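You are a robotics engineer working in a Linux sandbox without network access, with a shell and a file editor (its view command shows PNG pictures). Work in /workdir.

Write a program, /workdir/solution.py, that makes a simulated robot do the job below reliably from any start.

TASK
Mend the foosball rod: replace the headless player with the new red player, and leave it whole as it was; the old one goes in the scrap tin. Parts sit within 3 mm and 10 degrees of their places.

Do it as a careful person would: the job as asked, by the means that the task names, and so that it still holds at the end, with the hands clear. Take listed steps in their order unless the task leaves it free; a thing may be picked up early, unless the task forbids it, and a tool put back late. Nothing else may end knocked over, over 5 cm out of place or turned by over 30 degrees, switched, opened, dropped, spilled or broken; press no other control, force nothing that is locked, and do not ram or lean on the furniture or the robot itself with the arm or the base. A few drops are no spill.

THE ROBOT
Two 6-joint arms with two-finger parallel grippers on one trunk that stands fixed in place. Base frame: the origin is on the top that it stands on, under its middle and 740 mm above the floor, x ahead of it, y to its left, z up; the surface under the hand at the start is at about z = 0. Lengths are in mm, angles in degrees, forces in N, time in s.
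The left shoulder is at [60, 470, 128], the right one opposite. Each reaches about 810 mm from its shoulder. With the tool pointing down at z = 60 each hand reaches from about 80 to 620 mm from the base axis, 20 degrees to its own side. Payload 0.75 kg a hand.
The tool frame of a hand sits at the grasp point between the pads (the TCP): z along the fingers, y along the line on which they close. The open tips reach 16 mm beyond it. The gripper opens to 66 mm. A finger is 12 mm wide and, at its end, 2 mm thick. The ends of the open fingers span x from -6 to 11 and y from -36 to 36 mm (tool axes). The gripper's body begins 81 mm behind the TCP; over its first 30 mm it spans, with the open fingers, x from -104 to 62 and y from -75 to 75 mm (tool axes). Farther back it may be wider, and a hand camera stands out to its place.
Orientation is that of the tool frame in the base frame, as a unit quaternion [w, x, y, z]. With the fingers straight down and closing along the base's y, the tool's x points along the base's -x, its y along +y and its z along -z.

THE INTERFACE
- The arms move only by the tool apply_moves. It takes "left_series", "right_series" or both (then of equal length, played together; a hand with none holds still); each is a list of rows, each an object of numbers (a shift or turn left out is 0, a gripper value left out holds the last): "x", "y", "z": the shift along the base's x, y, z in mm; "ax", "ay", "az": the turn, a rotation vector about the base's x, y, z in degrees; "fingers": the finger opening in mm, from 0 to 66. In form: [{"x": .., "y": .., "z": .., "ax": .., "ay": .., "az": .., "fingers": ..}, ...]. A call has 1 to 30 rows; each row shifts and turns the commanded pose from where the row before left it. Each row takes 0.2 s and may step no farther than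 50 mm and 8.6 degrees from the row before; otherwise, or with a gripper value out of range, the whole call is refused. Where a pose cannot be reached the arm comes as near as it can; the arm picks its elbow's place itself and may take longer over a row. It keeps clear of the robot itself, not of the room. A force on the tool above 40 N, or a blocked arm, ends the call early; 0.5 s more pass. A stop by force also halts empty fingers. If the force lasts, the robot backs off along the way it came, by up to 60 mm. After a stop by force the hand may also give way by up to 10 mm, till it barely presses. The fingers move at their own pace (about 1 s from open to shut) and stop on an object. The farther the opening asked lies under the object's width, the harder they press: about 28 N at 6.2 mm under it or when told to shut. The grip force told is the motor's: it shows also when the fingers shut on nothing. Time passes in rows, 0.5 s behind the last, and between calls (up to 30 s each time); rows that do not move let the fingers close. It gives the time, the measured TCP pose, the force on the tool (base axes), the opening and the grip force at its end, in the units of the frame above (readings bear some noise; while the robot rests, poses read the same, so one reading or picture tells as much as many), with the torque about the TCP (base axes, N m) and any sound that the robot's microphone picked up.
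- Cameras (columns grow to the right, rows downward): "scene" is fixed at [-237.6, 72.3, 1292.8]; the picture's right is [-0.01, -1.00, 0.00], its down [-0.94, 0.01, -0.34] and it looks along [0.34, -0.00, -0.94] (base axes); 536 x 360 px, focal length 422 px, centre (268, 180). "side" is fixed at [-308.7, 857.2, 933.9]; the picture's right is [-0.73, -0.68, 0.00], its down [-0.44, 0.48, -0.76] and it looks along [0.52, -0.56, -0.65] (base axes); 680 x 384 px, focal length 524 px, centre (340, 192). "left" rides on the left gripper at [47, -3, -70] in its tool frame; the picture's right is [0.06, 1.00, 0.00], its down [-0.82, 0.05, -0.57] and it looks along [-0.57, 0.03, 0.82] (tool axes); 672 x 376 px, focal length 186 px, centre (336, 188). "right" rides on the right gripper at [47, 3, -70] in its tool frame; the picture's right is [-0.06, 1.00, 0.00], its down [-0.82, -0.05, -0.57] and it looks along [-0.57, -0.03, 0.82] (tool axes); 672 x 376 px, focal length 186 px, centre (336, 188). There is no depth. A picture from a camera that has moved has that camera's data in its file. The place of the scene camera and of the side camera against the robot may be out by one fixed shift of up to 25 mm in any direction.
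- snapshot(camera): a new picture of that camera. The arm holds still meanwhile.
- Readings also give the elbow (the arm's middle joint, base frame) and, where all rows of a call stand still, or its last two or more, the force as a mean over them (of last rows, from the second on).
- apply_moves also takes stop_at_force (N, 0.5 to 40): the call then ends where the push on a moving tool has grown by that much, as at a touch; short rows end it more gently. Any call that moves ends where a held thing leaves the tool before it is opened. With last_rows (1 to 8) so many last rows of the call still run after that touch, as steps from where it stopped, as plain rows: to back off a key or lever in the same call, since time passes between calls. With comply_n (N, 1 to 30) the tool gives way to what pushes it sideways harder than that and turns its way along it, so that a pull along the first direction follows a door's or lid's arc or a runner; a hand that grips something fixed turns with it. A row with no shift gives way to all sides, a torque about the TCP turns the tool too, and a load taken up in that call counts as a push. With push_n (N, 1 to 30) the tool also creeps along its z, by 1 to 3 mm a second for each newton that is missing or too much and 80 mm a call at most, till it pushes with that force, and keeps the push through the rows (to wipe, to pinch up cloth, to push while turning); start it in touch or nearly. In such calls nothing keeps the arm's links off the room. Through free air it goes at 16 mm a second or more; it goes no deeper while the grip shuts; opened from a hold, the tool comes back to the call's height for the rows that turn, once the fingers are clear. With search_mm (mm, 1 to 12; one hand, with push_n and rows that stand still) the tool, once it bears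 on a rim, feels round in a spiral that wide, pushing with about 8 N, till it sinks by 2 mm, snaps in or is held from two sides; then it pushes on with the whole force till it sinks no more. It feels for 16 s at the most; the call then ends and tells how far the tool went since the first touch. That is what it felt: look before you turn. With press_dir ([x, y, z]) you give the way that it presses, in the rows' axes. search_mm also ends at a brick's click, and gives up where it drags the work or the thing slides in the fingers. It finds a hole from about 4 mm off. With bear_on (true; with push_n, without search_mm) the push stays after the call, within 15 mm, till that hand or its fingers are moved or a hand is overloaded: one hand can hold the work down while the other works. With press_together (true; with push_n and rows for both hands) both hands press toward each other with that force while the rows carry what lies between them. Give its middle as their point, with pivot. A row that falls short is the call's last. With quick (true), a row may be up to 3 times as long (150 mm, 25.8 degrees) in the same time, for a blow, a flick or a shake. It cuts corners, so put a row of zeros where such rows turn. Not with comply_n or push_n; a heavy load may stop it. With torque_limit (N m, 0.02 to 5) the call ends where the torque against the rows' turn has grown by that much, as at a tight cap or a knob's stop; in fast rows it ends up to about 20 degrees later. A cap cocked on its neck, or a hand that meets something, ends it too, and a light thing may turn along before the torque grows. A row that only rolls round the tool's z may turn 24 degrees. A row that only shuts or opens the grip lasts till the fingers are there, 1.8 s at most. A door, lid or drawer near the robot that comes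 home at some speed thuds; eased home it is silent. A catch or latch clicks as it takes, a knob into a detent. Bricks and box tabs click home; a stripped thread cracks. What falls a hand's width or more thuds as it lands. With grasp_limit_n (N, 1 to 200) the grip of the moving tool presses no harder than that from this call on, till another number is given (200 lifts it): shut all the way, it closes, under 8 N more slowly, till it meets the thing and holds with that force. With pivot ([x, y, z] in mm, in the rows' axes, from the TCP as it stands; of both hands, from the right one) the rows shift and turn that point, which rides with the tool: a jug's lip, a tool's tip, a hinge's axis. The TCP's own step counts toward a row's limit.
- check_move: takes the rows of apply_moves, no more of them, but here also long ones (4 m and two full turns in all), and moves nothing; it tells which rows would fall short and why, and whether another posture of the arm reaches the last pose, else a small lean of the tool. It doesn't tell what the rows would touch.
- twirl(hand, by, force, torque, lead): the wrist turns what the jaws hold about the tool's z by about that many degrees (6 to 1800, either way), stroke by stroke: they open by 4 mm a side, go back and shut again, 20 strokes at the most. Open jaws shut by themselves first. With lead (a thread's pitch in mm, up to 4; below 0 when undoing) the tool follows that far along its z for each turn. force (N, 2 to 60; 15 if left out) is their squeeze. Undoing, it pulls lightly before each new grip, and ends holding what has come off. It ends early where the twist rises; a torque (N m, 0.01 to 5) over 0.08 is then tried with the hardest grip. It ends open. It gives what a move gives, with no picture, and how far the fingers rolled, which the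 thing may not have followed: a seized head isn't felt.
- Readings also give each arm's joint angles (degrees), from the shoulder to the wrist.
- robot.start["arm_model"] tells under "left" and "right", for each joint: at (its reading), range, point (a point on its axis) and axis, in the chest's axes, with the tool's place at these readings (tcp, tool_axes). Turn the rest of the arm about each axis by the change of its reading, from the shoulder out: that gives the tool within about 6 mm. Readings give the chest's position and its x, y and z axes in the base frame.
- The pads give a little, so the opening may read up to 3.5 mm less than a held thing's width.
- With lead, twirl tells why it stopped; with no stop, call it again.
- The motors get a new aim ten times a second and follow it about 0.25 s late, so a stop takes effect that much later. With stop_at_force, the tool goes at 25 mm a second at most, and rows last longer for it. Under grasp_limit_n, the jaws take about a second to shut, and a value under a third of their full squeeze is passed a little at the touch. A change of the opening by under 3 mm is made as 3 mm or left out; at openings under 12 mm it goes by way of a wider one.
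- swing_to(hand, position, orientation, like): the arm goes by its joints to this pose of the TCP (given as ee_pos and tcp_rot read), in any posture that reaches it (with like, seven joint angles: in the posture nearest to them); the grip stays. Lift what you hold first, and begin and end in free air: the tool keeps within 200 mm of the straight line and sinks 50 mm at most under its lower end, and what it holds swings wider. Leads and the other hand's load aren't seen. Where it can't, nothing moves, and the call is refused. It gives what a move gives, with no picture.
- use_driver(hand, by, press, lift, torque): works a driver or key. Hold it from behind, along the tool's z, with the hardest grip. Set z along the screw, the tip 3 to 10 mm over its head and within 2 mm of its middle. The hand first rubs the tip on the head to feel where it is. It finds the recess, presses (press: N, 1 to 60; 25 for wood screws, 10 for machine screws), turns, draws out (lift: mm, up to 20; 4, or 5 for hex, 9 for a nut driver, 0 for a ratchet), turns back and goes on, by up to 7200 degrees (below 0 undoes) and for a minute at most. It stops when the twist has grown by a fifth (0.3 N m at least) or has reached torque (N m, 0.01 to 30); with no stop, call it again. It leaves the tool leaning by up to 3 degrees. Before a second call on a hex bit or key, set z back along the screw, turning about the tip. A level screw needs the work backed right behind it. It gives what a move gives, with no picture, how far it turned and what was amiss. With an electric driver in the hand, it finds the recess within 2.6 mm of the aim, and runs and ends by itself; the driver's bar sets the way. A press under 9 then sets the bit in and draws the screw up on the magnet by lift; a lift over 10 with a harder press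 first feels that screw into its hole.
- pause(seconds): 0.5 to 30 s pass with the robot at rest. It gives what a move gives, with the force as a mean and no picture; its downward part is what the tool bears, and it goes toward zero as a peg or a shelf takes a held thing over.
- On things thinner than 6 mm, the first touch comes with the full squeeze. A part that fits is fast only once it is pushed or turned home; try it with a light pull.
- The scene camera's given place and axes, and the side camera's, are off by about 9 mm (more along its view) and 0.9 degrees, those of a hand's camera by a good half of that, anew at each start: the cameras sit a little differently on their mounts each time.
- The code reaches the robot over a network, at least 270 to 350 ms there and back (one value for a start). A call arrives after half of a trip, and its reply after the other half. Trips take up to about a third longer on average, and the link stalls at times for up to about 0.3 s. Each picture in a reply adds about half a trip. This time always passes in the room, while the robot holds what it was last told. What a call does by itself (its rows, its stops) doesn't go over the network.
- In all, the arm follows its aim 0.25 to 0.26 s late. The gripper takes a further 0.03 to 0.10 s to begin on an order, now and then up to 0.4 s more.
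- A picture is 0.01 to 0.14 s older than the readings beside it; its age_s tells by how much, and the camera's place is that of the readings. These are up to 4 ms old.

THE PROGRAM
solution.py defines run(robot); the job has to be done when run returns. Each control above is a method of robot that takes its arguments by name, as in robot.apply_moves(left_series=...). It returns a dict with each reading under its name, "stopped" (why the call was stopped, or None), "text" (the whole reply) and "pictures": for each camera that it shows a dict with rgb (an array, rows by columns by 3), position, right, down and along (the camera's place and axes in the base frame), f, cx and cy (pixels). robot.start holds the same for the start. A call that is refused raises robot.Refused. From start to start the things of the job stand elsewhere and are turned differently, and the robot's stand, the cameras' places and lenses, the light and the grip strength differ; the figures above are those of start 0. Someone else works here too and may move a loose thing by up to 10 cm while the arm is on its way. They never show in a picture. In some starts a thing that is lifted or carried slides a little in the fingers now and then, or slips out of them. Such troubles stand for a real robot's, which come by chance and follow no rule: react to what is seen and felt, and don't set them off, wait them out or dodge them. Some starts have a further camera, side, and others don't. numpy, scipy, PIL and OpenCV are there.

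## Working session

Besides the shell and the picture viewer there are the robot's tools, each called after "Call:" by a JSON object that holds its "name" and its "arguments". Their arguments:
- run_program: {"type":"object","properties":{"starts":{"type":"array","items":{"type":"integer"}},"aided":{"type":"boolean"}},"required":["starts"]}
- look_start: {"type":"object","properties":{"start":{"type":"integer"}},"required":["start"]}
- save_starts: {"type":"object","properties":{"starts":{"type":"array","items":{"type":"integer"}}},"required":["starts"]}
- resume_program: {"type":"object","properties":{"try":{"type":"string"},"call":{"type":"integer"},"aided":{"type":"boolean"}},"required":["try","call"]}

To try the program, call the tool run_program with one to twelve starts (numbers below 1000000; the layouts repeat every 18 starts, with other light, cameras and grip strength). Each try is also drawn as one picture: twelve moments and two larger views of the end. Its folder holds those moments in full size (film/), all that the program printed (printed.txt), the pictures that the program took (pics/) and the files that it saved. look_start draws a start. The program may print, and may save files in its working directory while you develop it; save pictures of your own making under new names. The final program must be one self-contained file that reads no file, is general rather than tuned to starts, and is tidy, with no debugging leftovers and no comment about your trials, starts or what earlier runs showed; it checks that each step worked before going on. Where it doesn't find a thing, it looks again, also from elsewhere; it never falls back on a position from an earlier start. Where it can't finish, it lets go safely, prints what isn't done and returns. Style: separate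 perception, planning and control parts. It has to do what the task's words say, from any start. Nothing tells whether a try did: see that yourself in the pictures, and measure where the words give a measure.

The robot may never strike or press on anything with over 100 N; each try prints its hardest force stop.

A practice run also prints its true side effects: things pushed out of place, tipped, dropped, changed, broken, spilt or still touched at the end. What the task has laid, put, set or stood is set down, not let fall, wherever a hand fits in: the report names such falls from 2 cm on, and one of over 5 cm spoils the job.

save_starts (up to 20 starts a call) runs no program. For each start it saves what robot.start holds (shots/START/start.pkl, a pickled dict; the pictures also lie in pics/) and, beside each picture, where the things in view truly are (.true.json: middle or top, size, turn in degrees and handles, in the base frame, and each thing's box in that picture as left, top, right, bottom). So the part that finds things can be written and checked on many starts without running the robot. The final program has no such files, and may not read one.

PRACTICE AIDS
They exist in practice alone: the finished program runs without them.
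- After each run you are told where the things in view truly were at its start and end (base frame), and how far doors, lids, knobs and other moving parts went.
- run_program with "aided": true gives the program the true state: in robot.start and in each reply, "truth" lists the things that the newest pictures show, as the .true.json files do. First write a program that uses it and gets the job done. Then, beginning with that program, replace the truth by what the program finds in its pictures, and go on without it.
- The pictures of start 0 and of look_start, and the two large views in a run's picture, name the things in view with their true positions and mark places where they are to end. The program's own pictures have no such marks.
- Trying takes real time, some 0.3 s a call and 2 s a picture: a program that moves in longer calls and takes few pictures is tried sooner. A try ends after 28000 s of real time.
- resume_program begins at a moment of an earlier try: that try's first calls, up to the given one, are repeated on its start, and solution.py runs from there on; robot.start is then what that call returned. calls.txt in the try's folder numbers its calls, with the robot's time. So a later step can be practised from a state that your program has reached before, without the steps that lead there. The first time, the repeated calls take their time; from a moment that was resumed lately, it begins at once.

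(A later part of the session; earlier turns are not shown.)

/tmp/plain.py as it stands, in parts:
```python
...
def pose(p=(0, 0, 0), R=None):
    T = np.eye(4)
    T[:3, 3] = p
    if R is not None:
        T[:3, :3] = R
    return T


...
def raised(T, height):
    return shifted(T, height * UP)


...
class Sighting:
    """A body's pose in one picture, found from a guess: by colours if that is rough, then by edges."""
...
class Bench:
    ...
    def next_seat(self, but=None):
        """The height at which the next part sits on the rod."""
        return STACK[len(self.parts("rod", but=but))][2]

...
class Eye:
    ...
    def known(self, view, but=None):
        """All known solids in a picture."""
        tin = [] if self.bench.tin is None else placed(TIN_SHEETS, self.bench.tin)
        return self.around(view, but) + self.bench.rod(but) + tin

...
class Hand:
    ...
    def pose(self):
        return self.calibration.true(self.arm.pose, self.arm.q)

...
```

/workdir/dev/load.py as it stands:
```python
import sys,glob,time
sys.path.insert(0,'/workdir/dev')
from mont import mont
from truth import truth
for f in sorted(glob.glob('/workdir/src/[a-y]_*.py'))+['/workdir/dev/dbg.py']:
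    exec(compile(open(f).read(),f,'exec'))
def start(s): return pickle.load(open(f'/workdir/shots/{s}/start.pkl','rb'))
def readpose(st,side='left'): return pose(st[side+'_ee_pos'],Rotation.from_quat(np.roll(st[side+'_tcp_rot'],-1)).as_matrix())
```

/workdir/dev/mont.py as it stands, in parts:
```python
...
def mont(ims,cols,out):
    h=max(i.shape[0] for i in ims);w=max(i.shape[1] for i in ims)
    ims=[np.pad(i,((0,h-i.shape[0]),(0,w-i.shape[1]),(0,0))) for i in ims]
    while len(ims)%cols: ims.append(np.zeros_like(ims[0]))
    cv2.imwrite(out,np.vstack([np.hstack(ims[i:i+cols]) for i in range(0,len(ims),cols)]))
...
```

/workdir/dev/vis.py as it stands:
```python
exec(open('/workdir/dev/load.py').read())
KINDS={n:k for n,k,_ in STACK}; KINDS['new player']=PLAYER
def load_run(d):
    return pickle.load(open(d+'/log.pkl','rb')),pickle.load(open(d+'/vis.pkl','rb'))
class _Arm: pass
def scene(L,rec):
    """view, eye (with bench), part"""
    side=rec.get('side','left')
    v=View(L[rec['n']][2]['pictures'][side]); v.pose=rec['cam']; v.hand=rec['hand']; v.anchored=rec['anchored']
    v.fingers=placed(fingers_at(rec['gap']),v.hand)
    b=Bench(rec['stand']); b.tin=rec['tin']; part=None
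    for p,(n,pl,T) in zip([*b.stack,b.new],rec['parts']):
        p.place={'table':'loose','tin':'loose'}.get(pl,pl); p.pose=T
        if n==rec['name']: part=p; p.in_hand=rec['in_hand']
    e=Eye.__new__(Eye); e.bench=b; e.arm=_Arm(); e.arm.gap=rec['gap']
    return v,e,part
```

```bash
cd /workdir; cat dev/dbg.py dev/mont.py; cat > dev/t26.py <<'EOF'
exec(open('/workdir/dev/vis.py').read())
ims=[]
for d in sorted(glob.glob('/workdir/runs/017_start*')):
    L,V=load_run(d);done=set()
    for rec in V:
        if rec['what']!='see_on_rod': continue
        v,e,p=scene(L,rec)
        if p.place is not None or p.name in done: continue
        done.add(p.name)
        seat=e.bench.next_seat(p);others=e.known(v,p);line=f'{d[-7:]} {p.name:14s} got {rec["after"][2,3]-seat:5.1f} '
        for dz in (0,4,8,12):
            T=raised(e.bench.stand,seat+dz)
            s=Sighting(v,p.kind.solids,T,T,(0.7,0.7,2,0.3,0.3,0.01 if p.kind.round else 4),others)
            s0=Sighting(v,p.kind.solids,T,T,(0.3,0.3,0.3,0.3,0.3,0.01 if p.kind.round else 4),others)
            line+=f'| {s.pose[2,3]-seat:5.1f} q{s.quality:.2f} s{s.score:.2f} /q{s0.quality:.2f} s{s0.score:.2f}'
        print(line)
EOF
export OMP_NUM_THREADS=1 OPENBLAS_NUM_THREADS=1; python3 dev/t26.py
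```

```text
import pickle,os
np.set_printoptions(precision=2,suppress=True,linewidth=200)
def draw(v,solids,others=(),size=480,pad=15,k=None,box=None):
    o=Outline(v,solids,others)
    U=o.pixels if len(o.pixels) else np.array([[0,0],v.size])
    lo=np.maximum(U.min(0)-pad,0).astype(int);hi=(U.max(0)+pad).astype(int)
    if box is not None: lo,hi=np.array(box[:2]),np.array(box[2:])
    im=np.clip(v.image[lo[1]:hi[1],lo[0]:hi[0],::-1],0,255).astype(np.uint8)
    if k is None:k=min(8,size/max(im.shape[:2]))
    im=cv2.resize(im,None,fx=k,fy=k,interpolation=cv2.INTER_CUBIC)
    for u in o.pixels: cv2.circle(im,tuple(np.round((u-lo+.5)*k-.5).astype(int).tolist()),1 if k>3 else 0,(0,255,0),-1)
    return im
import sys,cv2,numpy as np
def mont(ims,cols,out):
    h=max(i.shape[0] for i in ims);w=max(i.shape[1] for i in ims)
    ims=[np.pad(i,((0,h-i.shape[0]),(0,w-i.shape[1]),(0,0))) for i in ims]
    while len(ims)%cols: ims.append(np.zeros_like(ims[0]))
    cv2.imwrite(out,np.vstack([np.hstack(ims[i:i+cols]) for i in range(0,len(ims),cols)]))
if __name__=='__main__':
    cols=int(sys.argv[1]); mont([cv2.imread(f) for f in sys.argv[2:]],cols,'pics/m.png')
_start0 new player     got   0.2 |   0.2 q0.88 s0.92 /q0.88 s0.92|   4.5 q0.86 s0.89 /q0.86 s0.89|   6.4 q0.85 s0.87 /q0.85 s0.85|   9.8 q0.83 s0.84 /q0.78 s0.82
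_start0 upper spacer   got   9.9 |   1.6 q0.96 s0.81 /q0.94 s0.70|   4.2 q0.98 s0.84 /q0.98 s0.82|   6.9 q0.95 s0.85 /q0.92 s0.87|   9.9 q0.94 s0.86 /q0.51 s0.87
_start1 new player     got   1.0 |   1.0 q0.79 s0.92 /q0.78 s0.92|   4.1 q0.77 s0.90 /q0.78 s0.90|   7.7 q0.72 s0.87 /q0.72 s0.86|  10.9 q0.71 s0.84 /q0.69 s0.83
_start1 upper spacer   got   4.5 |   0.6 q0.90 s0.81 /q0.94 s0.79|   3.2 q0.97 s0.87 /q0.85 s0.91|   5.8 q0.91 s0.89 /q0.53 s0.88|   8.7 q0.91 s0.89 /q0.36 s0.81
start11 new player     got  -0.4 |  -0.4 q0.88 s0.92 /q0.88 s0.91|   4.0 q0.86 s0.89 /q0.86 s0.89|   6.0 q0.86 s0.87 /q0.83 s0.85|   9.6 q0.80 s0.84 /q0.81 s0.82
_start2 new player     got  -0.3 |  -0.3 q0.89 s0.92 /q0.87 s0.92|   3.9 q0.87 s0.89 /q0.87 s0.89|   5.7 q0.89 s0.87 /q0.84 s0.86|   9.2 q0.81 s0.84 /q0.79 s0.82
_start2 upper spacer   got  -0.2 |  -0.2 q0.91 s0.81 /q0.91 s0.82|   2.3 q0.92 s0.82 /q0.82 s0.83|   5.4 q0.91 s0.83 /q0.38 s0.75|   8.6 q0.71 s0.79 /q0.30 s0.68
_start2 top player     got   0.3 |   0.3 q0.93 s0.90 /q0.91 s0.91|   1.1 q0.89 s0.89 /q0.80 s0.84|   1.7 q0.89 s0.88 /q0.62 s0.79|   2.5 q0.89 s0.87 /q0.52 s0.75
_start2 upper buffer   got  -0.8 |  -0.8 q0.96 s0.92 /q0.98 s0.91|   0.1 q0.99 s0.91 /q0.58 s0.85|   1.3 q1.00 s0.89 /q0.24 s0.76|   3.2 q1.00 s0.86 /q0.24 s0.69
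_start2 end cap        got   0.0 |   0.0 q0.97 s0.99 /q0.97 s0.99|   0.7 q0.97 s0.99 /q0.59 s0.94|   1.3 q0.98 s0.99 /q0.29 s0.84|   2.4 q0.97 s0.97 /q0.18 s0.73
_start4 new player     got   0.5 |   0.5 q0.93 s0.92 /q0.91 s0.92|   3.0 q0.88 s0.91 /q0.85 s0.90|   6.4 q0.85 s0.87 /q0.88 s0.86|   9.3 q0.87 s0.85 /q0.83 s0.83
_start4 upper spacer   got   0.2 |   0.2 q0.90 s0.93 /q0.91 s0.95|   3.0 q0.90 s0.94 /q0.87 s0.92|   5.7 q0.91 s0.92 /q0.44 s0.82|   9.1 q0.85 s0.89 /q0.30 s0.72
_start4 top player     got   0.0 |   0.0 q0.91 s0.92 /q0.91 s0.92|   0.9 q0.87 s0.90 /q0.74 s0.85|   1.5 q0.86 s0.89 /q0.65 s0.78|   2.2 q0.87 s0.88 /q0.44 s0.75
_start4 upper buffer   got  -0.5 |  -0.5 q0.93 s0.90 /q0.93 s0.89|   0.5 q0.95 s0.89 /q0.65 s0.83|   1.7 q0.95 s0.86 /q0.40 s0.77|   3.9 q0.81 s0.83 /q0.27 s0.71
_start4 end cap        got   1.1 |   1.1 q0.97 s0.99 /q0.97 s0.99|   1.8 q0.98 s0.99 /q0.98 s0.98|   2.6 q0.97 s0.99 /q0.50 s0.91|   3.6 q0.95 s0.98 /q0.22 s0.79
_start5 new player     got   0.3 |   0.3 q0.83 s0.89 /q0.84 s0.89|   4.4 q0.81 s0.86 /q0.82 s0.87|   7.1 q0.80 s0.84 /q0.81 s0.83|  10.6 q0.76 s0.82 /q0.74 s0.81
_start5 upper spacer   got  -0.2 |  -0.2 q0.89 s0.86 /q0.86 s0.89|   2.4 q0.83 s0.90 /q0.61 s0.94|   5.6 q0.87 s0.92 /q0.38 s0.85|   9.1 q0.73 s0.91 /q0.27 s0.78
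_start5 top player     got   0.1 |   0.1 q0.85 s0.89 /q0.86 s0.89|   1.4 q0.83 s0.87 /q0.72 s0.84|   2.8 q0.77 s0.86 /q0.63 s0.80|   7.1 q0.64 s0.81 /q0.57 s0.76
_start5 upper buffer   got  -0.9 |  -0.9 q0.89 s0.82 /q0.90 s0.81|   0.5 q0.90 s0.80 /q0.46 s0.75|   2.4 q0.94 s0.78 /q0.24 s0.69|   5.6 q0.63 s0.73 /q0.22 s0.63
_start5 end cap        got   0.0 |   0.0 q0.98 s0.99 /q0.98 s0.99|   1.0 q0.98 s0.99 /q0.70 s0.96|   1.9 q0.98 s0.99 /q0.24 s0.84|   3.4 q0.96 s0.98 /q0.18 s0.74
_start6 new player     got   0.2 |   0.2 q0.91 s0.91 /q0.89 s0.91|   2.9 q0.91 s0.89 /q0.86 s0.88|   5.6 q0.87 s0.86 /q0.83 s0.84|  10.5 q0.84 s0.82 /q0.79 s0.81
_start9 new player     got   0.5 |   0.5 q0.81 s0.91 /q0.83 s0.92|   3.8 q0.81 s0.89 /q0.80 s0.89|   6.6 q0.81 s0.87 /q0.75 s0.86|  10.7 q0.72 s0.83 /q0.72 s0.82
_start9 upper spacer   got  -0.1 |  -0.1 q0.88 s0.88 /q0.95 s0.89|   2.8 q0.95 s0.89 /q0.90 s0.90|   5.6 q0.95 s0.89 /q0.48 s0.83|   9.1 q0.89 s0.87 /q0.31 s0.77
_start9 top player     got  -0.1 |  -0.1 q0.88 s0.91 /q0.88 s0.90|   1.1 q0.85 s0.88 /q0.76 s0.85|   2.1 q0.83 s0.86 /q0.63 s0.81|   4.2 q0.79 s0.84 /q0.49 s0.77
_start9 upper buffer   got  -1.2 |  -1.2 q0.98 s0.85 /q0.98 s0.83|   0.2 q0.96 s0.83 /q0.49 s0.78|   2.1 q1.00 s0.80 /q0.28 s0.71|   5.5 q0.62 s0.76 /q0.19 s0.64
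_start9 end cap        got   1.0 |   1.0 q0.96 s0.99 /q0.98 s0.99|   1.9 q0.95 s0.99 /q0.90 s0.98|   2.8 q0.93 s0.99 /q0.30 s0.88|   3.9 q0.95 s0.98 /q0.18 s0.77
```

```bash
cd /workdir; for s in 1 5 9; do echo start $s; grep -B9 "take! Setback the fingers do not" runs/017_start$s/trace.txt | grep -E "move<|take|travel" | cut -c1-190 | head -24; done
```

```text
start 1
[ 77  159.1 c   34] take> ==== left headless player rod [251.6 199.1 130. ] yaw -91.5 tilt 0.0 grip [251.6 199.1 161.5] y-91 l0 r0 gap 41
[ 78  163.8 c   34] travel< goal [251.6 199.1 286.5] y-91 l0 r0 miss [-1.7  0.2 -0.2] rot [-0.1  0.5  0.1] F [-6.2 11.  -9.9] gap 39.8
[ 80  167.9 c   34] move< goal [251.6 199.1 161.5] miss [-1.1 -0.3  4.4] rot [-0.1 -0.  -0.1] F [ 0.8 -1.8 19.3] gap 39.8
[ 82  170.3 c   35] move< goal [251.6 199.1 161.5] miss [-0.5  0.1  4.1] rot [-0.3 -0.  -0.1] F [-1.5 -2.1 18.5] gap 39.8
[ 82  170.3 c   35] take! Setback the fingers do not get round it
[ 85  175.6 c   35] move< goal [251.  199.2 286.5] miss [0.6 1.3 1.2] rot [ 0.3 -0.2 -0.1] F [ -8.5   8.9 -10. ] gap 39.8
[ 85  175.6 c   35] take> ==== left headless player rod [251.2 199.  130. ] yaw -91.5 tilt 0.0 grip [251.2 199.  161.5] y-91 l0 r0 gap 41
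[ 86  176.8 c   35] travel< goal [251.2 199.  286.5] y-91 l0 r0 miss [-0.7 -0.5  0.6] rot [ 0.1 -0.1 -0. ] F [-5.7  8.9 -7.3] gap 39.8
[ 88  181.0 c   35] move< goal [251.2 199.  161.5] miss [-1.3 -1.7  5.4] rot [-0.8 -0.3  0.1] F [ 2.4 -1.8 22.4] gap 39.8
[ 90  183.1 c   35] move< goal [251.2 199.  161.5] miss [-1.3 -1.3  4.8] rot [-0.7 -0.2  0.4] F [-2.7  2.3 19.8] gap 39.8
[ 90  183.1 c   35] take! Setback the fingers do not get round it
[ 93  188.4 c   35] move< goal [250.3 198.  286.5] miss [0.1 1.1 0.1] rot [-0.1  0.2 -0.4] F [-7.   9.9 -9.5] gap 39.8
[ 93  188.4 c   35] take> ==== left headless player rod [251.5 199.1 130.2] yaw -91.5 tilt 0.0 grip [251.5 199.1 161.7] y-91 l0 r0 gap 41
[ 94  189.7 c   35] travel< goal [251.5 199.1 286.5] y-91 l0 r0 miss [-0.7  0.5  0.8] rot [-0.2  0.  -0.2] F [-6.6  9.  -8.7] gap 39.8
[ 96  193.8 c   36] move< goal [251.5 199.1 161.7] miss [ 0.9 -0.5  4.1] rot [-0.4 -0.5 -0.1] F [ 2.7 -3.3 22.8] gap 39.8
[ 98  195.8 c   36] move< goal [251.5 199.1 161.7] miss [ 1.  -0.3  4.1] rot [-0.4 -0.5 -0. ] F [ 3.6 -1.2 23.4] gap 39.8
[ 98  195.8 c   36] take! Setback the fingers do not get round it
start 5
[ 12   40.4 c   19] take> ==== left end cap rod [238.1  97.3 227. ] yaw -90.1 tilt 0.0 grip [238.1  97.3 249. ] y-90 l0 r0 gap 43
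[ 13   44.9 c   20] travel< goal [238.1  97.3 286.5] y-90 l0 r0 miss [ 1.1  3.1 -1.9] rot [-0.1 -0.2  0.3] F [ -6.8  17.1 -12.1] gap 42.9
[ 15   47.8 c   20] move< goal [238.1  97.3 249. ] miss [ 1.1  0.6 -1.8] rot [ 0.3  0.  -0. ] F [  9.2 -18.9   7.3] gap 42.9
[ 17   49.9 c   20] move< goal [238.1  97.3 249. ] miss [ 1.7 -3.   4.5] rot [-0.9 -0.6 -0.2] F [ 0.1  1.1 -7.1] gap 42.9
[ 17   49.9 c   20] take! Setback the fingers do not get round it
[ 87  178.6 c   32] take> ==== left headless player rod [238.1  97.3 130. ] yaw -90.1 tilt 0.0 grip [238.1  97.3 161.5] y-90 l0 r0 gap 41
[ 88  183.6 c   33] travel< goal [238.1  97.3 286.5] y-90 l0 r0 miss [2.2 0.2 1.6] rot [-0.2 -0.  -0.2] F [ -9.   16.  -12.9] gap 39.9
[ 90  187.9 c   33] move< goal [238.1  97.3 161.5] miss [2.3 0.  4.4] rot [-0.1 -0.2  0.3] F [ 2.9 -1.6 17.9] gap 39.9
[ 92  190.1 c   33] move< goal [238.1  97.3 161.5] miss [ 2.7 -0.5  4.7] rot [-0.3 -0.3  0.4] F [ 5.  -5.2 19.6] gap 39.9
[ 92  190.1 c   33] take! Setback the fingers do not get round it
[ 95  195.5 c   33] move< goal [240.8  96.7 286.5] miss [-1.5 -0.3 -0.8] rot [ 0.  -0.2 -0. ] F [ -8.1  16.7 -12.1] gap 39.9
[ 95  195.5 c   33] take> ==== left headless player rod [237.9  97.3 130. ] yaw -90.1 tilt 0.1 grip [237.9  97.3 161.5] y-90 l0 r0 gap 41
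[ 96  196.8 c   33] travel< goal [237.9  97.3 286.5] y-90 l0 r0 miss [-0.2 -1.4  0.5] rot [-0.2  0.  -0.3] F [ -8.1  17.3 -13.7] gap 39.9
[ 98  201.1 c   33] move< goal [237.9  97.3 161.5] miss [ 0.7 -0.4  4.2] rot [-0.3  0.1 -0.2] F [ 1.  -6.7 19.1] gap 39.9
[100  203.3 c   34] move< goal [237.9  97.3 161.5] miss [ 0.7 -0.6  4.1] rot [-0.5  0.1 -0.1] F [ 3.4 -4.9 19.5] gap 39.9
[100  203.3 c   34] take! Setback the fingers do not get round it
[103  208.8 c   34] move< goal [239.   97.4 286.5] miss [ 0.7 -1.3 -1. ] rot [-0.2 -0.  -0.1] F [ -7.6  17.2 -12.3] gap 39.9
[103  208.8 c   34] take> ==== left headless player rod [238.1  97.5 130.2] yaw -90.1 tilt 0.1 grip [238.1  97.5 161.7] y-90 l0 r0 gap 41
[104  210.1 c   34] travel< goal [238.1  97.5 286.5] y-90 l0 r0 miss [ 1.9 -0.3 -0.9] rot [-0.2 -0.2  0.2] F [ -6.9  16.5 -11.1] gap 39.9
[106  214.4 c   34] move< goal [238.1  97.5 161.7] miss [ 0.1 -1.3  4.6] rot [-0.4 -0.4 -0. ] F [ 3.9 -8.7 20. ] gap 39.9
[108  216.6 c   34] move< goal [238.1  97.5 161.7] miss [ 0.1 -1.3  4.3] rot [-0.4 -0.4 -0. ] F [ 2.8 -4.6 22. ] gap 39.9
[108  216.6 c   34] take! Setback the fingers do not get round it
start 9
[ 79  164.2 c   30] take> ==== left headless player rod [232.6  99.1 130. ] yaw -90.0 tilt 0.0 grip [232.6  99.1 161.5] y-90 l0 r0 gap 41
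[ 80  169.2 c   31] travel< goal [232.6  99.1 286.5] y-90 l0 r0 miss [-0.6 -0.1 -2.7] rot [-0.3  0.2 -0.2] F [ -7.8  16.6 -12.5] gap 39.8
[ 82  173.4 c   31] move< goal [232.6  99.1 161.5] miss [1.3 0.2 4. ] rot [-0.2 -0.2 -0.2] F [ 3.5 -6.6 20. ] gap 39.8
[ 84  175.7 c   32] move< goal [232.6  99.1 161.5] miss [ 1.6 -0.2  4.3] rot [-0.6 -0.5 -0.4] F [ 4.3 -7.2 22. ] gap 39.8
[ 84  175.7 c   32] take! Setback the fingers do not get round it
[ 87  181.2 c   32] move< goal [234.3  99.1 286.5] miss [ 1.  -0.1 -1.1] rot [ 0.1 -0.1  0.3] F [ -8.2  16.4 -12.5] gap 39.8
[ 87  181.2 c   32] take> ==== left headless player rod [232.7  99.  129.6] yaw -90.0 tilt 0.1 grip [232.6  99.1 161.6] y-90 l0 r0 gap 41
[ 88  182.4 c   32] travel< goal [232.6  99.1 286.5] y-90 l0 r0 miss [ 0.5  0.2 -1.1] rot [-0.1 -0.1  0.4] F [ -7.7  16.8 -13.6] gap 39.8
[ 90  186.7 c   32] move< goal [232.6  99.1 161.6] miss [-0.4 -0.7  4.6] rot [-0.7 -0.2  0.3] F [ 3.9 -6.7 22.3] gap 39.8
[ 92  189.0 c   32] move< goal [232.6  99.1 161.6] miss [-0.5 -0.6  4.4] rot [-0.8 -0.1  0.3] F [-0.6 -1.  22.5] gap 39.8
[ 92  189.0 c   32] take! Setback the fingers do not get round it
[ 95  194.4 c   32] move< goal [232.3  98.7 286.5] miss [ 1.2 -0.7 -1.7] rot [ 0.2  0.  -0. ] F [ -8.7  16.6 -12.7] gap 39.8
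[ 95  194.4 c   32] take> ==== left headless player rod [232.7  99.1 129.7] yaw -90.0 tilt 0.1 grip [232.7  99.1 161.7] y-90 l0 r0 gap 41
[ 96  195.7 c   32] travel< goal [232.7  99.1 286.5] y-90 l0 r0 miss [ 0.8 -0.2 -0.6] rot [-0.3 -0.1 -0. ] F [ -7.9  16.1 -12.9] gap 39.8
[ 98  199.9 c   33] move< goal [232.7  99.1 161.7] miss [ 0.4 -0.7  4.3] rot [-0.7 -0.2  0. ] F [ 5.3 -7.1 23.1] gap 39.8
[100  202.1 c   33] move< goal [232.7  99.1 161.7] miss [ 0.5 -0.4  4. ] rot [-0.9 -0.4 -0. ] F [ 4.1 -6.5 24.6] gap 39.8
[100  202.1 c   33] take! Setback the fingers do not get round it
```

```bash
cd /workdir; grep -B13 "take! Setback the fingers do not" runs/017_start12/trace.txt | cut -c1-190 | head -60
```

```text
[128  262.3 c   36] see_in_place< True [ 181.8 -201.3    3.3] yaw -97.6 tilt 0.0 q 0.89 sc 0.76 body 0.84 shown 0.98
[129  265.2 c   36] travel< goal [ 174.9 -204.9  130. ] y67 l0 r0 miss [ 0.1 -0.5  0.4] rot [-0.2 -0.2  0. ] F [  1.   -0.2 -10. ] gap 66.0
[130  265.2 c   36] anchor< True [ 0.2 -0.6  0.3  0.   0.2 -0.1] q 0.82 n 128
[130  265.2 c   36] see_tin< True [ 185.  -179.7    4.7] yaw 88.4 tilt 0.1 q 0.90 sc 0.94 body 0.94 shown 0.99
[131  269.8 c   36] travel< goal [ 290.  -470.   323.2] y0 l0 r0 miss [-2.1  0.8  5.7] rot [-0.1 -1.1 -0.1] F [ 0.6  1.9 -9. ] gap 66.0
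[131  269.8 c   36] take> ==== left new player loose [118.9 316.1   0. ] yaw 36.4 tilt 0.0 grip [118.9 316.1  29. ] y36 l0 r0 gap 41
[132  273.1 c   36] travel< goal [118.9 316.1  71. ] y36 l0 r0 miss [2.7 2.2 1.2] rot [ 0.2 -0.9 -0.8] F [ 5.2 -9.7  1.9] gap 41.1
[133  273.1 c   36] see_in_place< True [118.3 315.8   0.7] yaw 36.4 tilt 0.0 q 0.93 sc 0.85 body 0.85 shown 0.86
[134  275.9 c   36] move< goal [118.3 315.8  50.3] miss [0.1 1.4 1.1] rot [ 0.1 -0.9 -0.7] F [0.2 1.2 8. ] gap 41.1
[135  275.9 c   36] see_in_place< True [118.2 315.8   1.3] yaw 36.3 tilt 0.0 q 0.91 sc 0.87 body 0.87 shown 0.82
[136  277.7 c   36] move< goal [118.2 315.8  30.3] miss [-0.2  1.9 20.1] rot [ 0.1 -0.9 -0.6] F [1.1 0.6 7.8] gap 41.1
[137  277.7 c   37] see_in_place< True [118.3 315.7   1. ] yaw 36.4 tilt 0.0 q 0.91 sc 0.89 body 0.89 shown 0.82
[138  280.0 c   37] move< goal [118.3 315.7  30. ] miss [-2.5  8.4 20. ] rot [ 2.  -0.2 -0.9] F [ 3.5 -3.6 -5.7] gap 41.1
[138  280.0 c   37] take! Setback the fingers do not get round it
[138  280.0 c   37] recover> ==== left
[140  282.9 c   37] fingers< 40.6 -> 41.1 at [115.9 323.9  50.4] F [ 2.6 -3.7 -5.8]
[141  284.6 c   37] move< goal [115.8 323.2  71. ] miss [-2.5 -1.8 31. ] rot [-0.4 -0.1 -2. ] F [ 2.4 -1.2 -9.9] gap 41.1
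[141  284.6 c   37] take> ==== left new player loose [118.3 315.7   1. ] yaw 36.4 tilt 0.0 grip [118.3 315.7  30. ] y36 l0 r0 gap 41
[142  286.4 c   37] travel< goal [118.3 315.7  71. ] y36 l0 r0 miss [ 0.5  0.2 18.4] rot [ 1.5 -0.4 -0.1] F [-0.5  0.4  7.6] gap 41.1
[143  286.4 c   37] see_in_place< True [118.4 315.4   1.2] yaw 36.4 tilt 0.0 q 0.92 sc 0.83 body 0.83 shown 0.98
[144  289.4 c   37] move< goal [118.4 315.4  50.3] miss [ 0.6  1.2 18.6] rot [ 0.7 -0.4 -0.6] F [0.2 0.4 7.9] gap 41.1
[145  289.4 c   37] see_in_place< True [118.4 316.    1.2] yaw 36.4 tilt 0.0 q 0.92 sc 0.86 body 0.86 shown 0.90
[146  292.7 c   37] move< goal [118.4 316.   30.2] miss [ 2.1 -1.7 22.8] rot [-0.9 -1.1 -0.3] F [-0.3 -0.1  7.3] gap 41.1
[147  292.7 c   37] see_in_place< True [118.1 316.    1.2] yaw 36.4 tilt 0.0 q 0.89 sc 0.85 body 0.85 shown 0.85
[148  295.8 c   37] move< goal [118.1 316.   30.2] miss [ 0.7  1.1 20.6] rot [-0.4 -0.9 -0.2] F [1.3 1.  7.8] gap 41.1
[148  295.8 c   37] take! Setback the fingers do not get round it
[148  295.8 c   37] recover> ==== left
[150  298.7 c   37] fingers< 40.6 -> 41.1 at [118.5 317.8  50.1] F [0.3 1.5 6.5]
[151  300.4 c   37] move< goal [118.1 317.9  71. ] miss [-5.4  3.7 14.5] rot [-0.9 -0.3 -1.6] F [  0.3  -1.3 -10.1] gap 41.1
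[151  300.4 c   37] take> ==== left new player loose [118.1 316.    1.2] yaw 36.4 tilt 0.0 grip [118.1 316.   30.2] y36 l0 r0 gap 41
[152  301.9 c   37] travel< goal [118.1 316.   71. ] y36 l0 r0 miss [-1.9  5.1  6.4] rot [ 2.   0.6 -0.5] F [-4.2  7.2  1.8] gap 41.1
[153  301.9 c   38] see_in_place< True [117.9 315.6   1.3] yaw 36.3 tilt 0.0 q 0.95 sc 0.86 body 0.86 shown 0.91
[154  304.6 c   38] move< goal [117.9 315.6  50.4] miss [-2.1  0.6 11.8] rot [ 0.6 -0.2 -1.3] F [ 0.7 -1.5  7.5] gap 41.1
[155  304.6 c   38] see_in_place< True [118.5 315.7   1.4] yaw 36.4 tilt 0.0 q 0.94 sc 0.85 body 0.85 shown 0.94
[156  307.8 c   38] move< goal [118.5 315.7  30.4] miss [ 0.6  0.7 19.1] rot [-0.2 -0.7 -0.2] F [ 0.2 -0.6  8.3] gap 41.1
[157  307.8 c   38] see_in_place< True [118.3 315.6   1.2] yaw 36.4 tilt 0.0 q 0.90 sc 0.89 body 0.89 shown 0.81
[158  310.1 c   38] move< goal [118.3 315.6  30.2] miss [-0.8  6.1 19.1] rot [ 1.2 -0.2 -0.1] F [ 1.5 -0.1  0.2] gap 41.1
[158  310.1 c   38] take! Setback the fingers do not get round it
[158  310.1 c   38] recover> ==== left
[160  313.1 c   38] fingers< 40.6 -> 41.1 at [117.5 321.5  49.4] F [ 0.4 -1.1  1. ]
[161  314.8 c   38] move< goal [117.4 321.1  71. ] miss [-4.   3.  18.6] rot [-0.6 -0.1 -1.4] F [ 1.7  0.3 -9.5] gap 41.1
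[161  314.8 c   38] take> ==== left new player loose [118.3 315.6   1.2] yaw 36.4 tilt 0.0 grip [118.3 315.6  30.2] y36 l0 r0 gap 41
[162  316.4 c   38] travel< goal [118.3 315.6  71. ] y36 l0 r0 miss [ 0.3  1.6 13.5] rot [ 1.5 -0.1  0.1] F [-2.9  4.5  2.4] gap 41.1
[163  316.4 c   38] see_in_place< True [118.2 315.6   1.3] yaw 36.3 tilt 0.0 q 0.92 sc 0.83 body 0.83 shown 0.96
[164  319.3 c   38] move< goal [118.2 315.6  50.3] miss [ 0.7  1.2 16.9] rot [ 0.8 -0.5 -0.2] F [-0.6 -0.4  8.4] gap 41.1
[165  319.3 c   38] see_in_place< True [118.2 315.8   1.3] yaw 36.3 tilt 0.0 q 0.95 sc 0.86 body 0.86 shown 0.88
[166  322.6 c   38] move< goal [118.2 315.8  30.3] miss [ 1.7 -0.1 21.5] rot [-0.4 -0.8 -0.4] F [-0.5  0.6  7.5] gap 41.1
[167  322.6 c   38] see_in_place< True [118.1 316.    1.2] yaw 36.4 tilt 0.0 q 0.91 sc 0.90 body 0.90 shown 0.83
[168  325.8 c   38] move< goal [118.1 316.   30.2] miss [ 1.   0.6 19.1] rot [-0.1 -0.7 -0.2] F [ 2.  -0.3  8.3] gap 41.1
[168  325.8 c   38] take! Setback the fingers do not get round it
[168  325.8 c   38] recover> ==== left
[170  328.6 c   39] fingers< 40.6 -> 41.1 at [118.7 317.3  48.6] F [0.3 0.3 6.3]
[171  330.4 c   39] move< goal [118.4 317.2  71. ] miss [-4.7  2.2 14.5] rot [-0.8 -0.1 -1.4] F [ 0.7 -2.3 -9.5] gap 41.1
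[171  330.4 c   39] take> ==== left new player loose [118.1 316.    1.2] yaw 36.4 tilt 0.0 grip [118.1 316.   30.2] y36 l0 r0 gap 41
[172  332.0 c   39] travel< goal [118.1 316.   71. ] y36 l0 r0 miss [-0.7  2.6 10. ] rot [ 1.4 -0.  -0.6] F [-3.6  3.2  3.5] gap 41.1
[173  332.0 c   39] see_in_place< True [118.3 315.5   1.1] yaw 36.4 tilt 0.0 q 0.92 sc 0.86 body 0.86 shown 0.95
[174  335.0 c   39] move< goal [118.3 315.5  50.1] miss [-0.   1.7 12.6] rot [ 0.7 -0.2 -0.1] F [-0.7  0.1  7. ] gap 41.1
[175  335.0 c   39] see_in_place< True [118.2 315.7   1.3] yaw 36.2 tilt 0.0 q 0.92 sc 0.84 body 0.84 shown 0.88
[176  338.2 c   39] move< goal [118.2 315.7  30.3] miss [ 0.9  0.6 17.7] rot [-0.4 -0.6  0.1] F [-0.5 -0.1  8. ] gap 41.1
[177  338.2 c   39] see_in_place< True [118.  315.8   1.1] yaw 36.4 tilt 0.0 q 0.91 sc 0.90 body 0.90 shown 0.81
```

```bash
cd /workdir; python3 - <<'EOF'
import pickle
L=pickle.load(open('runs/017_start12/log.pkl','rb'))
for n in (134,136,138,139,141,142):
    name,k,r=L[n]
    print(n,name,[round(row.get('z',0),1) for row in k.get('left_series',[])])
    print('\n'.join(l for l in r['text'].splitlines() if not l.startswith(('right','chest')))); print([key for key in r if not key.startswith(('left','right'))])
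EOF
for d in runs/01[2-7]*; do echo -n "$d "; awk '/take> ==== left headless player rod/{f=1} f&&/fingers< 0/{print $0; exit}' $d/trace.txt | cut -c1-120; done
```

```text
134 apply_moves [-9.5, -7.4, -4.6, -2.3, 0]
time_s: 275.9
left_ee_pos: [129.9, 329.9, 49.8]
left_tcp_rot: [0.036, -0.273, 0.961, 0.021]
left_wrist_force: [0.2, 1.2, 8.0]
left_wrist_torque: [0.32, 0.07, -0.04]
left_finger_gap: 41.1
left_finger_force: 0.1
left_joint angles: [68.9, -26.7, 0.0, 152.1, -5.1, 56.7, 103.3]
left_elbow: [31.0, 546.0, 423.0]
left joints allow a turn about the tool's z of: [210.0, 0.0]
['stopped', 'text', 'time_s', 'chest position', 'chest axes', 'truth', 'pictures']
136 apply_moves [-5.1, -5.2, -5.2, -5.2, 0]
time_s: 277.7
left_ee_pos: [129.5, 330.4, 48.8]
left_tcp_rot: [0.036, -0.273, 0.961, 0.021]
left_wrist_force: [1.1, 0.6, 7.8]
left_wrist_torque: [0.38, 0.1, -0.03]
left_finger_gap: 41.1
left_finger_force: 0.1
left_joint angles: [68.9, -26.6, 0.0, 152.3, -5.1, 56.4, 103.4]
left_elbow: [31.0, 546.0, 423.0]
left hand out of reach, approached as far as the arm can: row 1 (row 1: the arm would meet the robot's body; short by 4.0 mm and 0.0 degrees)
left joints allow a turn about the tool's z of: [210.0, 0.0]
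['stopped', 'text', 'time_s', 'chest position', 'chest axes', 'truth', 'pictures']
138 apply_moves [7.8, -3.3, -3.3, -3.3, -3.3, -3.3, 0]
time_s: 280.0
left_ee_pos: [127.4, 337.0, 48.8]
left_tcp_rot: [0.035, -0.272, 0.961, 0.038]
left_wrist_force: [3.5, -3.6, -5.7]
left_wrist_torque: [-0.18, 0.05, -0.01]
left_finger_gap: 41.1
left_finger_force: 0.1
left_joint angles: [68.9, -26.6, 0.0, 152.4, -5.0, 58.2, 103.2]
left_elbow: [31.0, 546.0, 423.0]
left hand out of reach, approached as far as the arm can: row 3 (row 3: the arm would meet the robot's body; short by 3.0 mm and 0.0 degrees)
left joints allow a turn about the tool's z of: [160.0, 0.0]
['stopped', 'text', 'time_s', 'chest position', 'chest axes', 'truth', 'pictures']
139 apply_moves [0, 0]
time_s: 281.3
left_ee_pos: [127.5, 336.9, 48.9]
left_tcp_rot: [0.035, -0.272, 0.961, 0.038]
left_wrist_force: [2.4, -4.5, -5.8]
left_mean force: [3.14, -3.62, -5.9]
left_wrist_torque: [-0.19, 0.02, 0.02]
left_finger_gap: 41.1
left_finger_force: 0.0
left_joint angles: [68.9, -26.6, 0.0, 152.4, -5.0, 58.3, 103.2]
left_elbow: [31.0, 546.0, 423.0]
left joints allow a turn about the tool's z of: [160.0, 0.0]
['stopped', 'text', 'time_s', 'chest position', 'chest axes', 'truth', 'pictures']
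141 apply_moves [42.4, 8.0, 4.1, 0]
time_s: 284.6
left_ee_pos: [126.4, 334.4, 100.7]
left_tcp_rot: [0.039, -0.262, 0.964, 0.033]
left_wrist_force: [2.4, -1.2, -9.9]
left_wrist_torque: [-0.39, -0.04, -0.01]
left_finger_gap: 41.1
left_finger_force: 0.0
left_joint angles: [70.3, -33.6, 0.0, 145.4, -5.0, 71.6, 102.4]
left_elbow: [21.0, 580.1, 411.0]
left joints allow a turn about the tool's z of: [270.0, -70.0]
['stopped', 'text', 'time_s', 'chest position', 'chest axes', 'truth', 'pictures']
142 apply_moves [1.6, -14.7, -7.4, 0]
time_s: 286.4
left_ee_pos: [131.3, 329.2, 88.1]
left_tcp_rot: [0.038, -0.284, 0.958, 0.034]
left_wrist_force: [-0.5, 0.4, 7.6]
left_wrist_torque: [0.32, 0.13, 0.02]
left_finger_gap: 41.1
left_finger_force: 0.1
left_joint angles: [69.0, -30.5, 0.0, 146.2, -4.9, 68.0, 103.9]
left_elbow: [23.8, 563.9, 417.2]
left joints allow a turn about the tool's z of: [270.0, -70.0]
['stopped', 'text', 'time_s', 'chest position', 'chest axes', 'truth', 'pictures']
runs/012_start0 runs/012_start11 runs/012_start16 runs/012_start3 runs/013_start3 runs/014_start3 runs/015_start3 [ 83  185.0 c   39] fingers< 0 -> 18.3 at [133.6  93.2 164.3] F [ 1.8 -0.7 15.4]
runs/015_start7 [ 84  185.6 c   41] fingers< 0 -> 18.3 at [240.2 199.8 164.4] F [ 3.6 -1.  18. ]
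runs/016_start3 [ 84  178.1 c   31] fingers< 0 -> 18.3 at [133.8  94.6 163.7] F [ 1.9 -1.2 10.4]
runs/016_start7 [ 84  180.6 c   35] fingers< 0 -> 18.3 at [240.4 199.4 164.2] F [ 2.1 -2.2 15.5]
runs/017_start0 [ 85  175.7 c   28] fingers< 0 -> 18.3 at [146.5 107.1 165.2] F [ 2.2 -4.6 16.6]
runs/017_start1 [107  210.1 c   36] fingers< 0 -> 18.2 at [251.2 199.1 165.2] F [-1.7  1.1 22.4]
runs/017_start10 [ 83  176.9 c   28] fingers< 0 -> 18.2 at [138.5 101.  163.4] F [ 1.2 -2.8 15.1]
runs/017_start11 [ 83  174.8 c   34] fingers< 0 -> 18.3 at [255.8 206.9 164.5] F [-1.   3.1 13. ]
runs/017_start12 [ 84  178.5 c   28] fingers< 0 -> 18.4 at [142.6  94.1 164. ] F [ 0.8 -7.2 18.1]
runs/017_start2 [ 85  181.8 c   35] fingers< 0 -> 18.2 at [230.2  96.7 162.7] F [ 3.4 -6.3 16.9]
runs/017_start3 [ 83  177.4 c   30] fingers< 0 -> 18.3 at [132.9  93.6 164.5] F [-0.7 -4.5 15.4]
runs/017_start4 [ 86  175.8 c   36] fingers< 0 -> 18.2 at [248.1 161.1 162.4] F [ 3.3  0.2 11.4]
runs/017_start5 [117  231.7 c   35] fingers< 0 -> 18.2 at [238.2  98.2 164.4] F [-10.2  24.8   1. ]
runs/017_start6 [ 88  181.7 c   35] fingers< 0 -> 18.4 at [242.1 201.1 163.7] F [ 2.2 -3.4 17.4]
runs/017_start8 runs/017_start9 [109  217.4 c   33] fingers< 0 -> 18.2 at [233.2  98.7 165.7] F [-0.6  4.8 18.7]awk: fatal: cannot open file `runs/013_start3/trace.txt' for reading: No such file or directory
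awk: fatal: cannot open file `runs/014_start3/trace.txt' for reading: No such file or directory
```

```bash
cd /workdir; n=$(grep -n "scrap> " runs/017_start3/trace.txt | head -1 | cut -d: -f1); sed -n "$((n)),$((n+50))p" runs/017_start3/trace.txt | cut -c1-190; python3 - <<'EOF'
import pickle
L=pickle.load(open('runs/017_start12/log.pkl','rb'))
print([k for k in L[136][2]])
EOF
```

```text
[116  246.9 c   35] scrap> ==== right headless player hand [234.2 -10.2  -0.7] yaw 148.4 tilt 0.4
[117  249.6 c   35] move< goal [234.7 -10.3  81.6] miss [ 0.4 -0.4 -1.3] rot [-0.4  0.4  0. ] F [-1.1  0.5 -7.9] gap 18.3
[118  249.6 c   35] anchor< True [ 0.  -0.   0.1  0.  -0.  -0. ] q 0.62 n 207
[118  249.6 c   35] see_held< True in_hand [ 0.1 -0.1 26.6] slant 1.2 pose [234.4 -11.2  53.3] yaw 148.3 tilt 1.0 q 0.81 sc 0.89 body 0.89 shown 0.93
[119  254.1 c   36] STOPPED time_s: 254.1
left_ee_pos: [290.7, 486.0, 324.9]
left_tcp_rot: [-0.009, -0.052, 0.998, 0.034]
left_wrist_force: [-0.5, 0.0, -1.9]
left_wrist_torque: [-0.02, -0.31, -0.05]
left_finger_gap: 66.1
left_finger_force: 0.1
left_joint angles: [-0.7, -20.6, 0.0, 92.2, -4.1, 109.5, 3.8]
left_elbow: [9.9, 469.0, 429.9]
right_ee_pos: [210.5, -139.0, 157.7]
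right_tcp_rot: [0.019, 0.715, -0.699, 0.011]
right_wr
[119  254.1 c   36] travel! Setback the arm stopped: stopped in row 9 (right hand): the held thing left the tool; the commanded pose is now the measured one
[119  254.1 c   36] scrap! Setback the arm stopped: stopped in row 9 (right hand): the held thing left the tool; the commanded pose is now the measured one
[119  254.1 c   36] recover> ==== right
[121  257.4 c   36] fingers< 40.6 -> 40.0 at [ 194.9 -138.   158.6] F [0.2 1.  0.8]
[121  257.4 c   36] find> ==== right headless player None [ 195.1 -137.1  132.1] yaw 91.2 tilt 1.0
[122  259.4 c   36] travel< goal [ 183.7 -165.1  220. ] y68 l0 r0 miss [ 2.4 -0.   7. ] rot [ 0.7 -1.  -0.1] F [ 1.2  1.6 -7.3] gap 66.1
[123  259.4 c   36] anchor< True [ 0.8 -0.2 -0.6 -0.2  0.1 -0.1] q 0.91 n 111
[123  259.4 c   37] see_anywhere< False [ 195.1 -137.1  132.1] yaw 91.2 tilt 1.0 q 0.34 sc 0.30 body 0.34 shown 0.89
[124  264.8 c   37] travel< goal [ 220.4 -153.2  220. ] y148 l0 r0 miss [-0.3  1.7  0.4] rot [ 0.5  1.3 -0.1] F [-5.8 -8.4 -3.6] gap 66.1
[125  264.8 c   40] see_anywhere< True [171.6 -56.4   0.2] yaw 61.5 tilt 0.0 q 0.58 sc 0.60 body 0.68 shown 0.93
[125  264.8 c   40] examine> ==== right headless player loose [171.6 -56.4   0.2] yaw 61.5 tilt 0.0
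[126  271.2 c   40] travel< goal [163.8 -85.4 130. ] y75 l0 r0 miss [-0.3 -0.8  3.2] rot [ 0.6 -0.9  0.4] F [0.3 0.5 5.4] gap 66.1
[127  271.2 c   40] anchor< True [-0.3 -0.2 -0.5  0.1  0.1  0. ] q 0.80 n 256
[127  271.2 c   41] see_anywhere< True [157.5 -53.2   9.2] yaw 76.2 tilt 90.0 q 0.18 sc 0.35 body 0.41 shown 0.96
[127  271.2 c   41] take> ==== right headless player loose [157.5 -53.2   9.2] yaw 76.2 tilt 90.0 grip [171.1 -56.5  21.2] y76 l0 r0 gap 50
[128  274.5 c   41] travel< goal [171.1 -56.5  71. ] y76 l0 r0 miss [-0.6 -3.9 -5.3] rot [-0.8 -0.4  0.2] F [ -4.5 -13.9   0.7] gap 49.9
[129  274.5 c   41] anchor< True [ 0.3  0.1 -0.5  0.1  0.2 -0. ] q 0.65 n 208
[129  274.5 c   41] see_in_place< False [157.5 -53.2   9.2] yaw 76.2 tilt 90.0 q 0.35 sc 0.76 body 0.87 shown 0.91
[129  274.5 c   41] take! Setback it is not where it was
[129  274.5 c   41] recover> ==== right
[131  278.1 c   41] fingers< 50.0 -> 49.9 at [170.9 -59.5  65.3] F [-3.4 -9.3  1.1]
[131  278.1 c   41] find> ==== right headless player None [157.5 -53.2   9.2] yaw 76.2 tilt 90.0
[132  280.4 c   41] travel< goal [163.3 -85.5 220. ] y75 l0 r0 miss [ 1.   2.1 -3.2] rot [-0.9 -0.3  0.2] F [ 1.6  2.9 -5.8] gap 66.1
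[133  280.4 c   41] anchor< True [ 0.2 -0.1  0.  -0.   0.  -0. ] q 0.82 n 233
[133  280.4 c   42] see_anywhere< True [157.3 -53.5   9.1] yaw 74.7 tilt 90.0 q 0.26 sc 0.34 body 0.40 shown 0.97
[133  280.4 c   42] examine> ==== right headless player loose [157.3 -53.5   9.1] yaw 74.7 tilt 90.0
[134  283.9 c   42] travel< goal [163.  -86.2 130. ] y75 l0 r0 miss [0.1 1.2 1.6] rot [ 0.2 -0.5  0.1] F [0.  1.8 5.4] gap 66.1
[135  283.9 c   42] anchor< True [-0.1 -0.1 -0.   0.  -0.  -0. ] q 0.79 n 258
[135  283.9 c   43] see_anywhere< True [157.3 -53.4   9.1] yaw 76.3 tilt 90.0 q 0.17 sc 0.34 body 0.39 shown 0.96
[135  283.9 c   43] take> ==== right headless player loose [157.3 -53.4   9.1] yaw 76.3 tilt 90.0 grip [170.8 -56.8  21.1] y76 l0 r0 gap 50
[136  287.0 c   43] travel< goal [170.8 -56.8  71. ] y76 l0 r0 miss [-1.5 -0.  -0.1] rot [-0.3 -0.  -0.1] F [ -4.1 -13.6   0.4] gap 49.9
[137  287.0 c   43] anchor< True [ 0.   0.4 -0.4  0.1  0.  -0. ] q 0.65 n 222
[137  287.0 c   43] see_in_place< False [157.3 -53.4   9.1] yaw 76.3 tilt 90.0 q 0.34 sc 0.79 body 0.89 shown 0.89
[137  287.0 c   43] take! Setback it is not where it was
[137  287.0 c   43] recover> ==== right
['stopped', 'text', 'time_s', 'left_ee_pos', 'left_tcp_rot', 'left_wrist_force', 'left_wrist_torque', 'left_finger_gap', 'left_finger_force', 'left_joint angles', 'left_elbow', 'left hand out of reach, approached as far as the arm can', 'right_ee_pos', 'right_tcp_rot', 'right_wrist_force', 'right_wrist_torque', 'right_finger_gap', 'right_finger_force', 'right_joint angles', 'right_elbow', "left joints allow a turn about the tool's z of", 'chest position', 'chest axes', 'truth', 'pictures']
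```

```bash
cd /workdir; cat > dev/pic.py <<'EOF'
"""python3 dev/pic.py RUN cols n[:x0,y0,x1,y1] ... -> pics/m.png"""
import sys,pickle,cv2,numpy as np
sys.path.insert(0,'/workdir/dev')
from mont import mont
L=pickle.load(open(sys.argv[1]+'/log.pkl','rb'));ims=[]
for a in sys.argv[3:]:
    n,*box=a.split(':');im=next(iter(L[int(n)][2]['pictures'].values()))['rgb'][...,::-1].copy()
    if box:
        x0,y0,x1,y1=map(int,box[0].split(','));im=im[y0:y1,x0:x1];k=672/im.shape[1];im=cv2.resize(im,None,fx=k,fy=k,interpolation=cv2.INTER_CUBIC)
    cv2.putText(im,n,(4,16),0,.55,(0,255,0),2);ims.append(im)
mont(ims,int(sys.argv[2]),'/workdir/pics/m.png')
EOF
python3 dev/pic.py runs/017_start3 2 123 125 127 129
```

```text
(no output)
```

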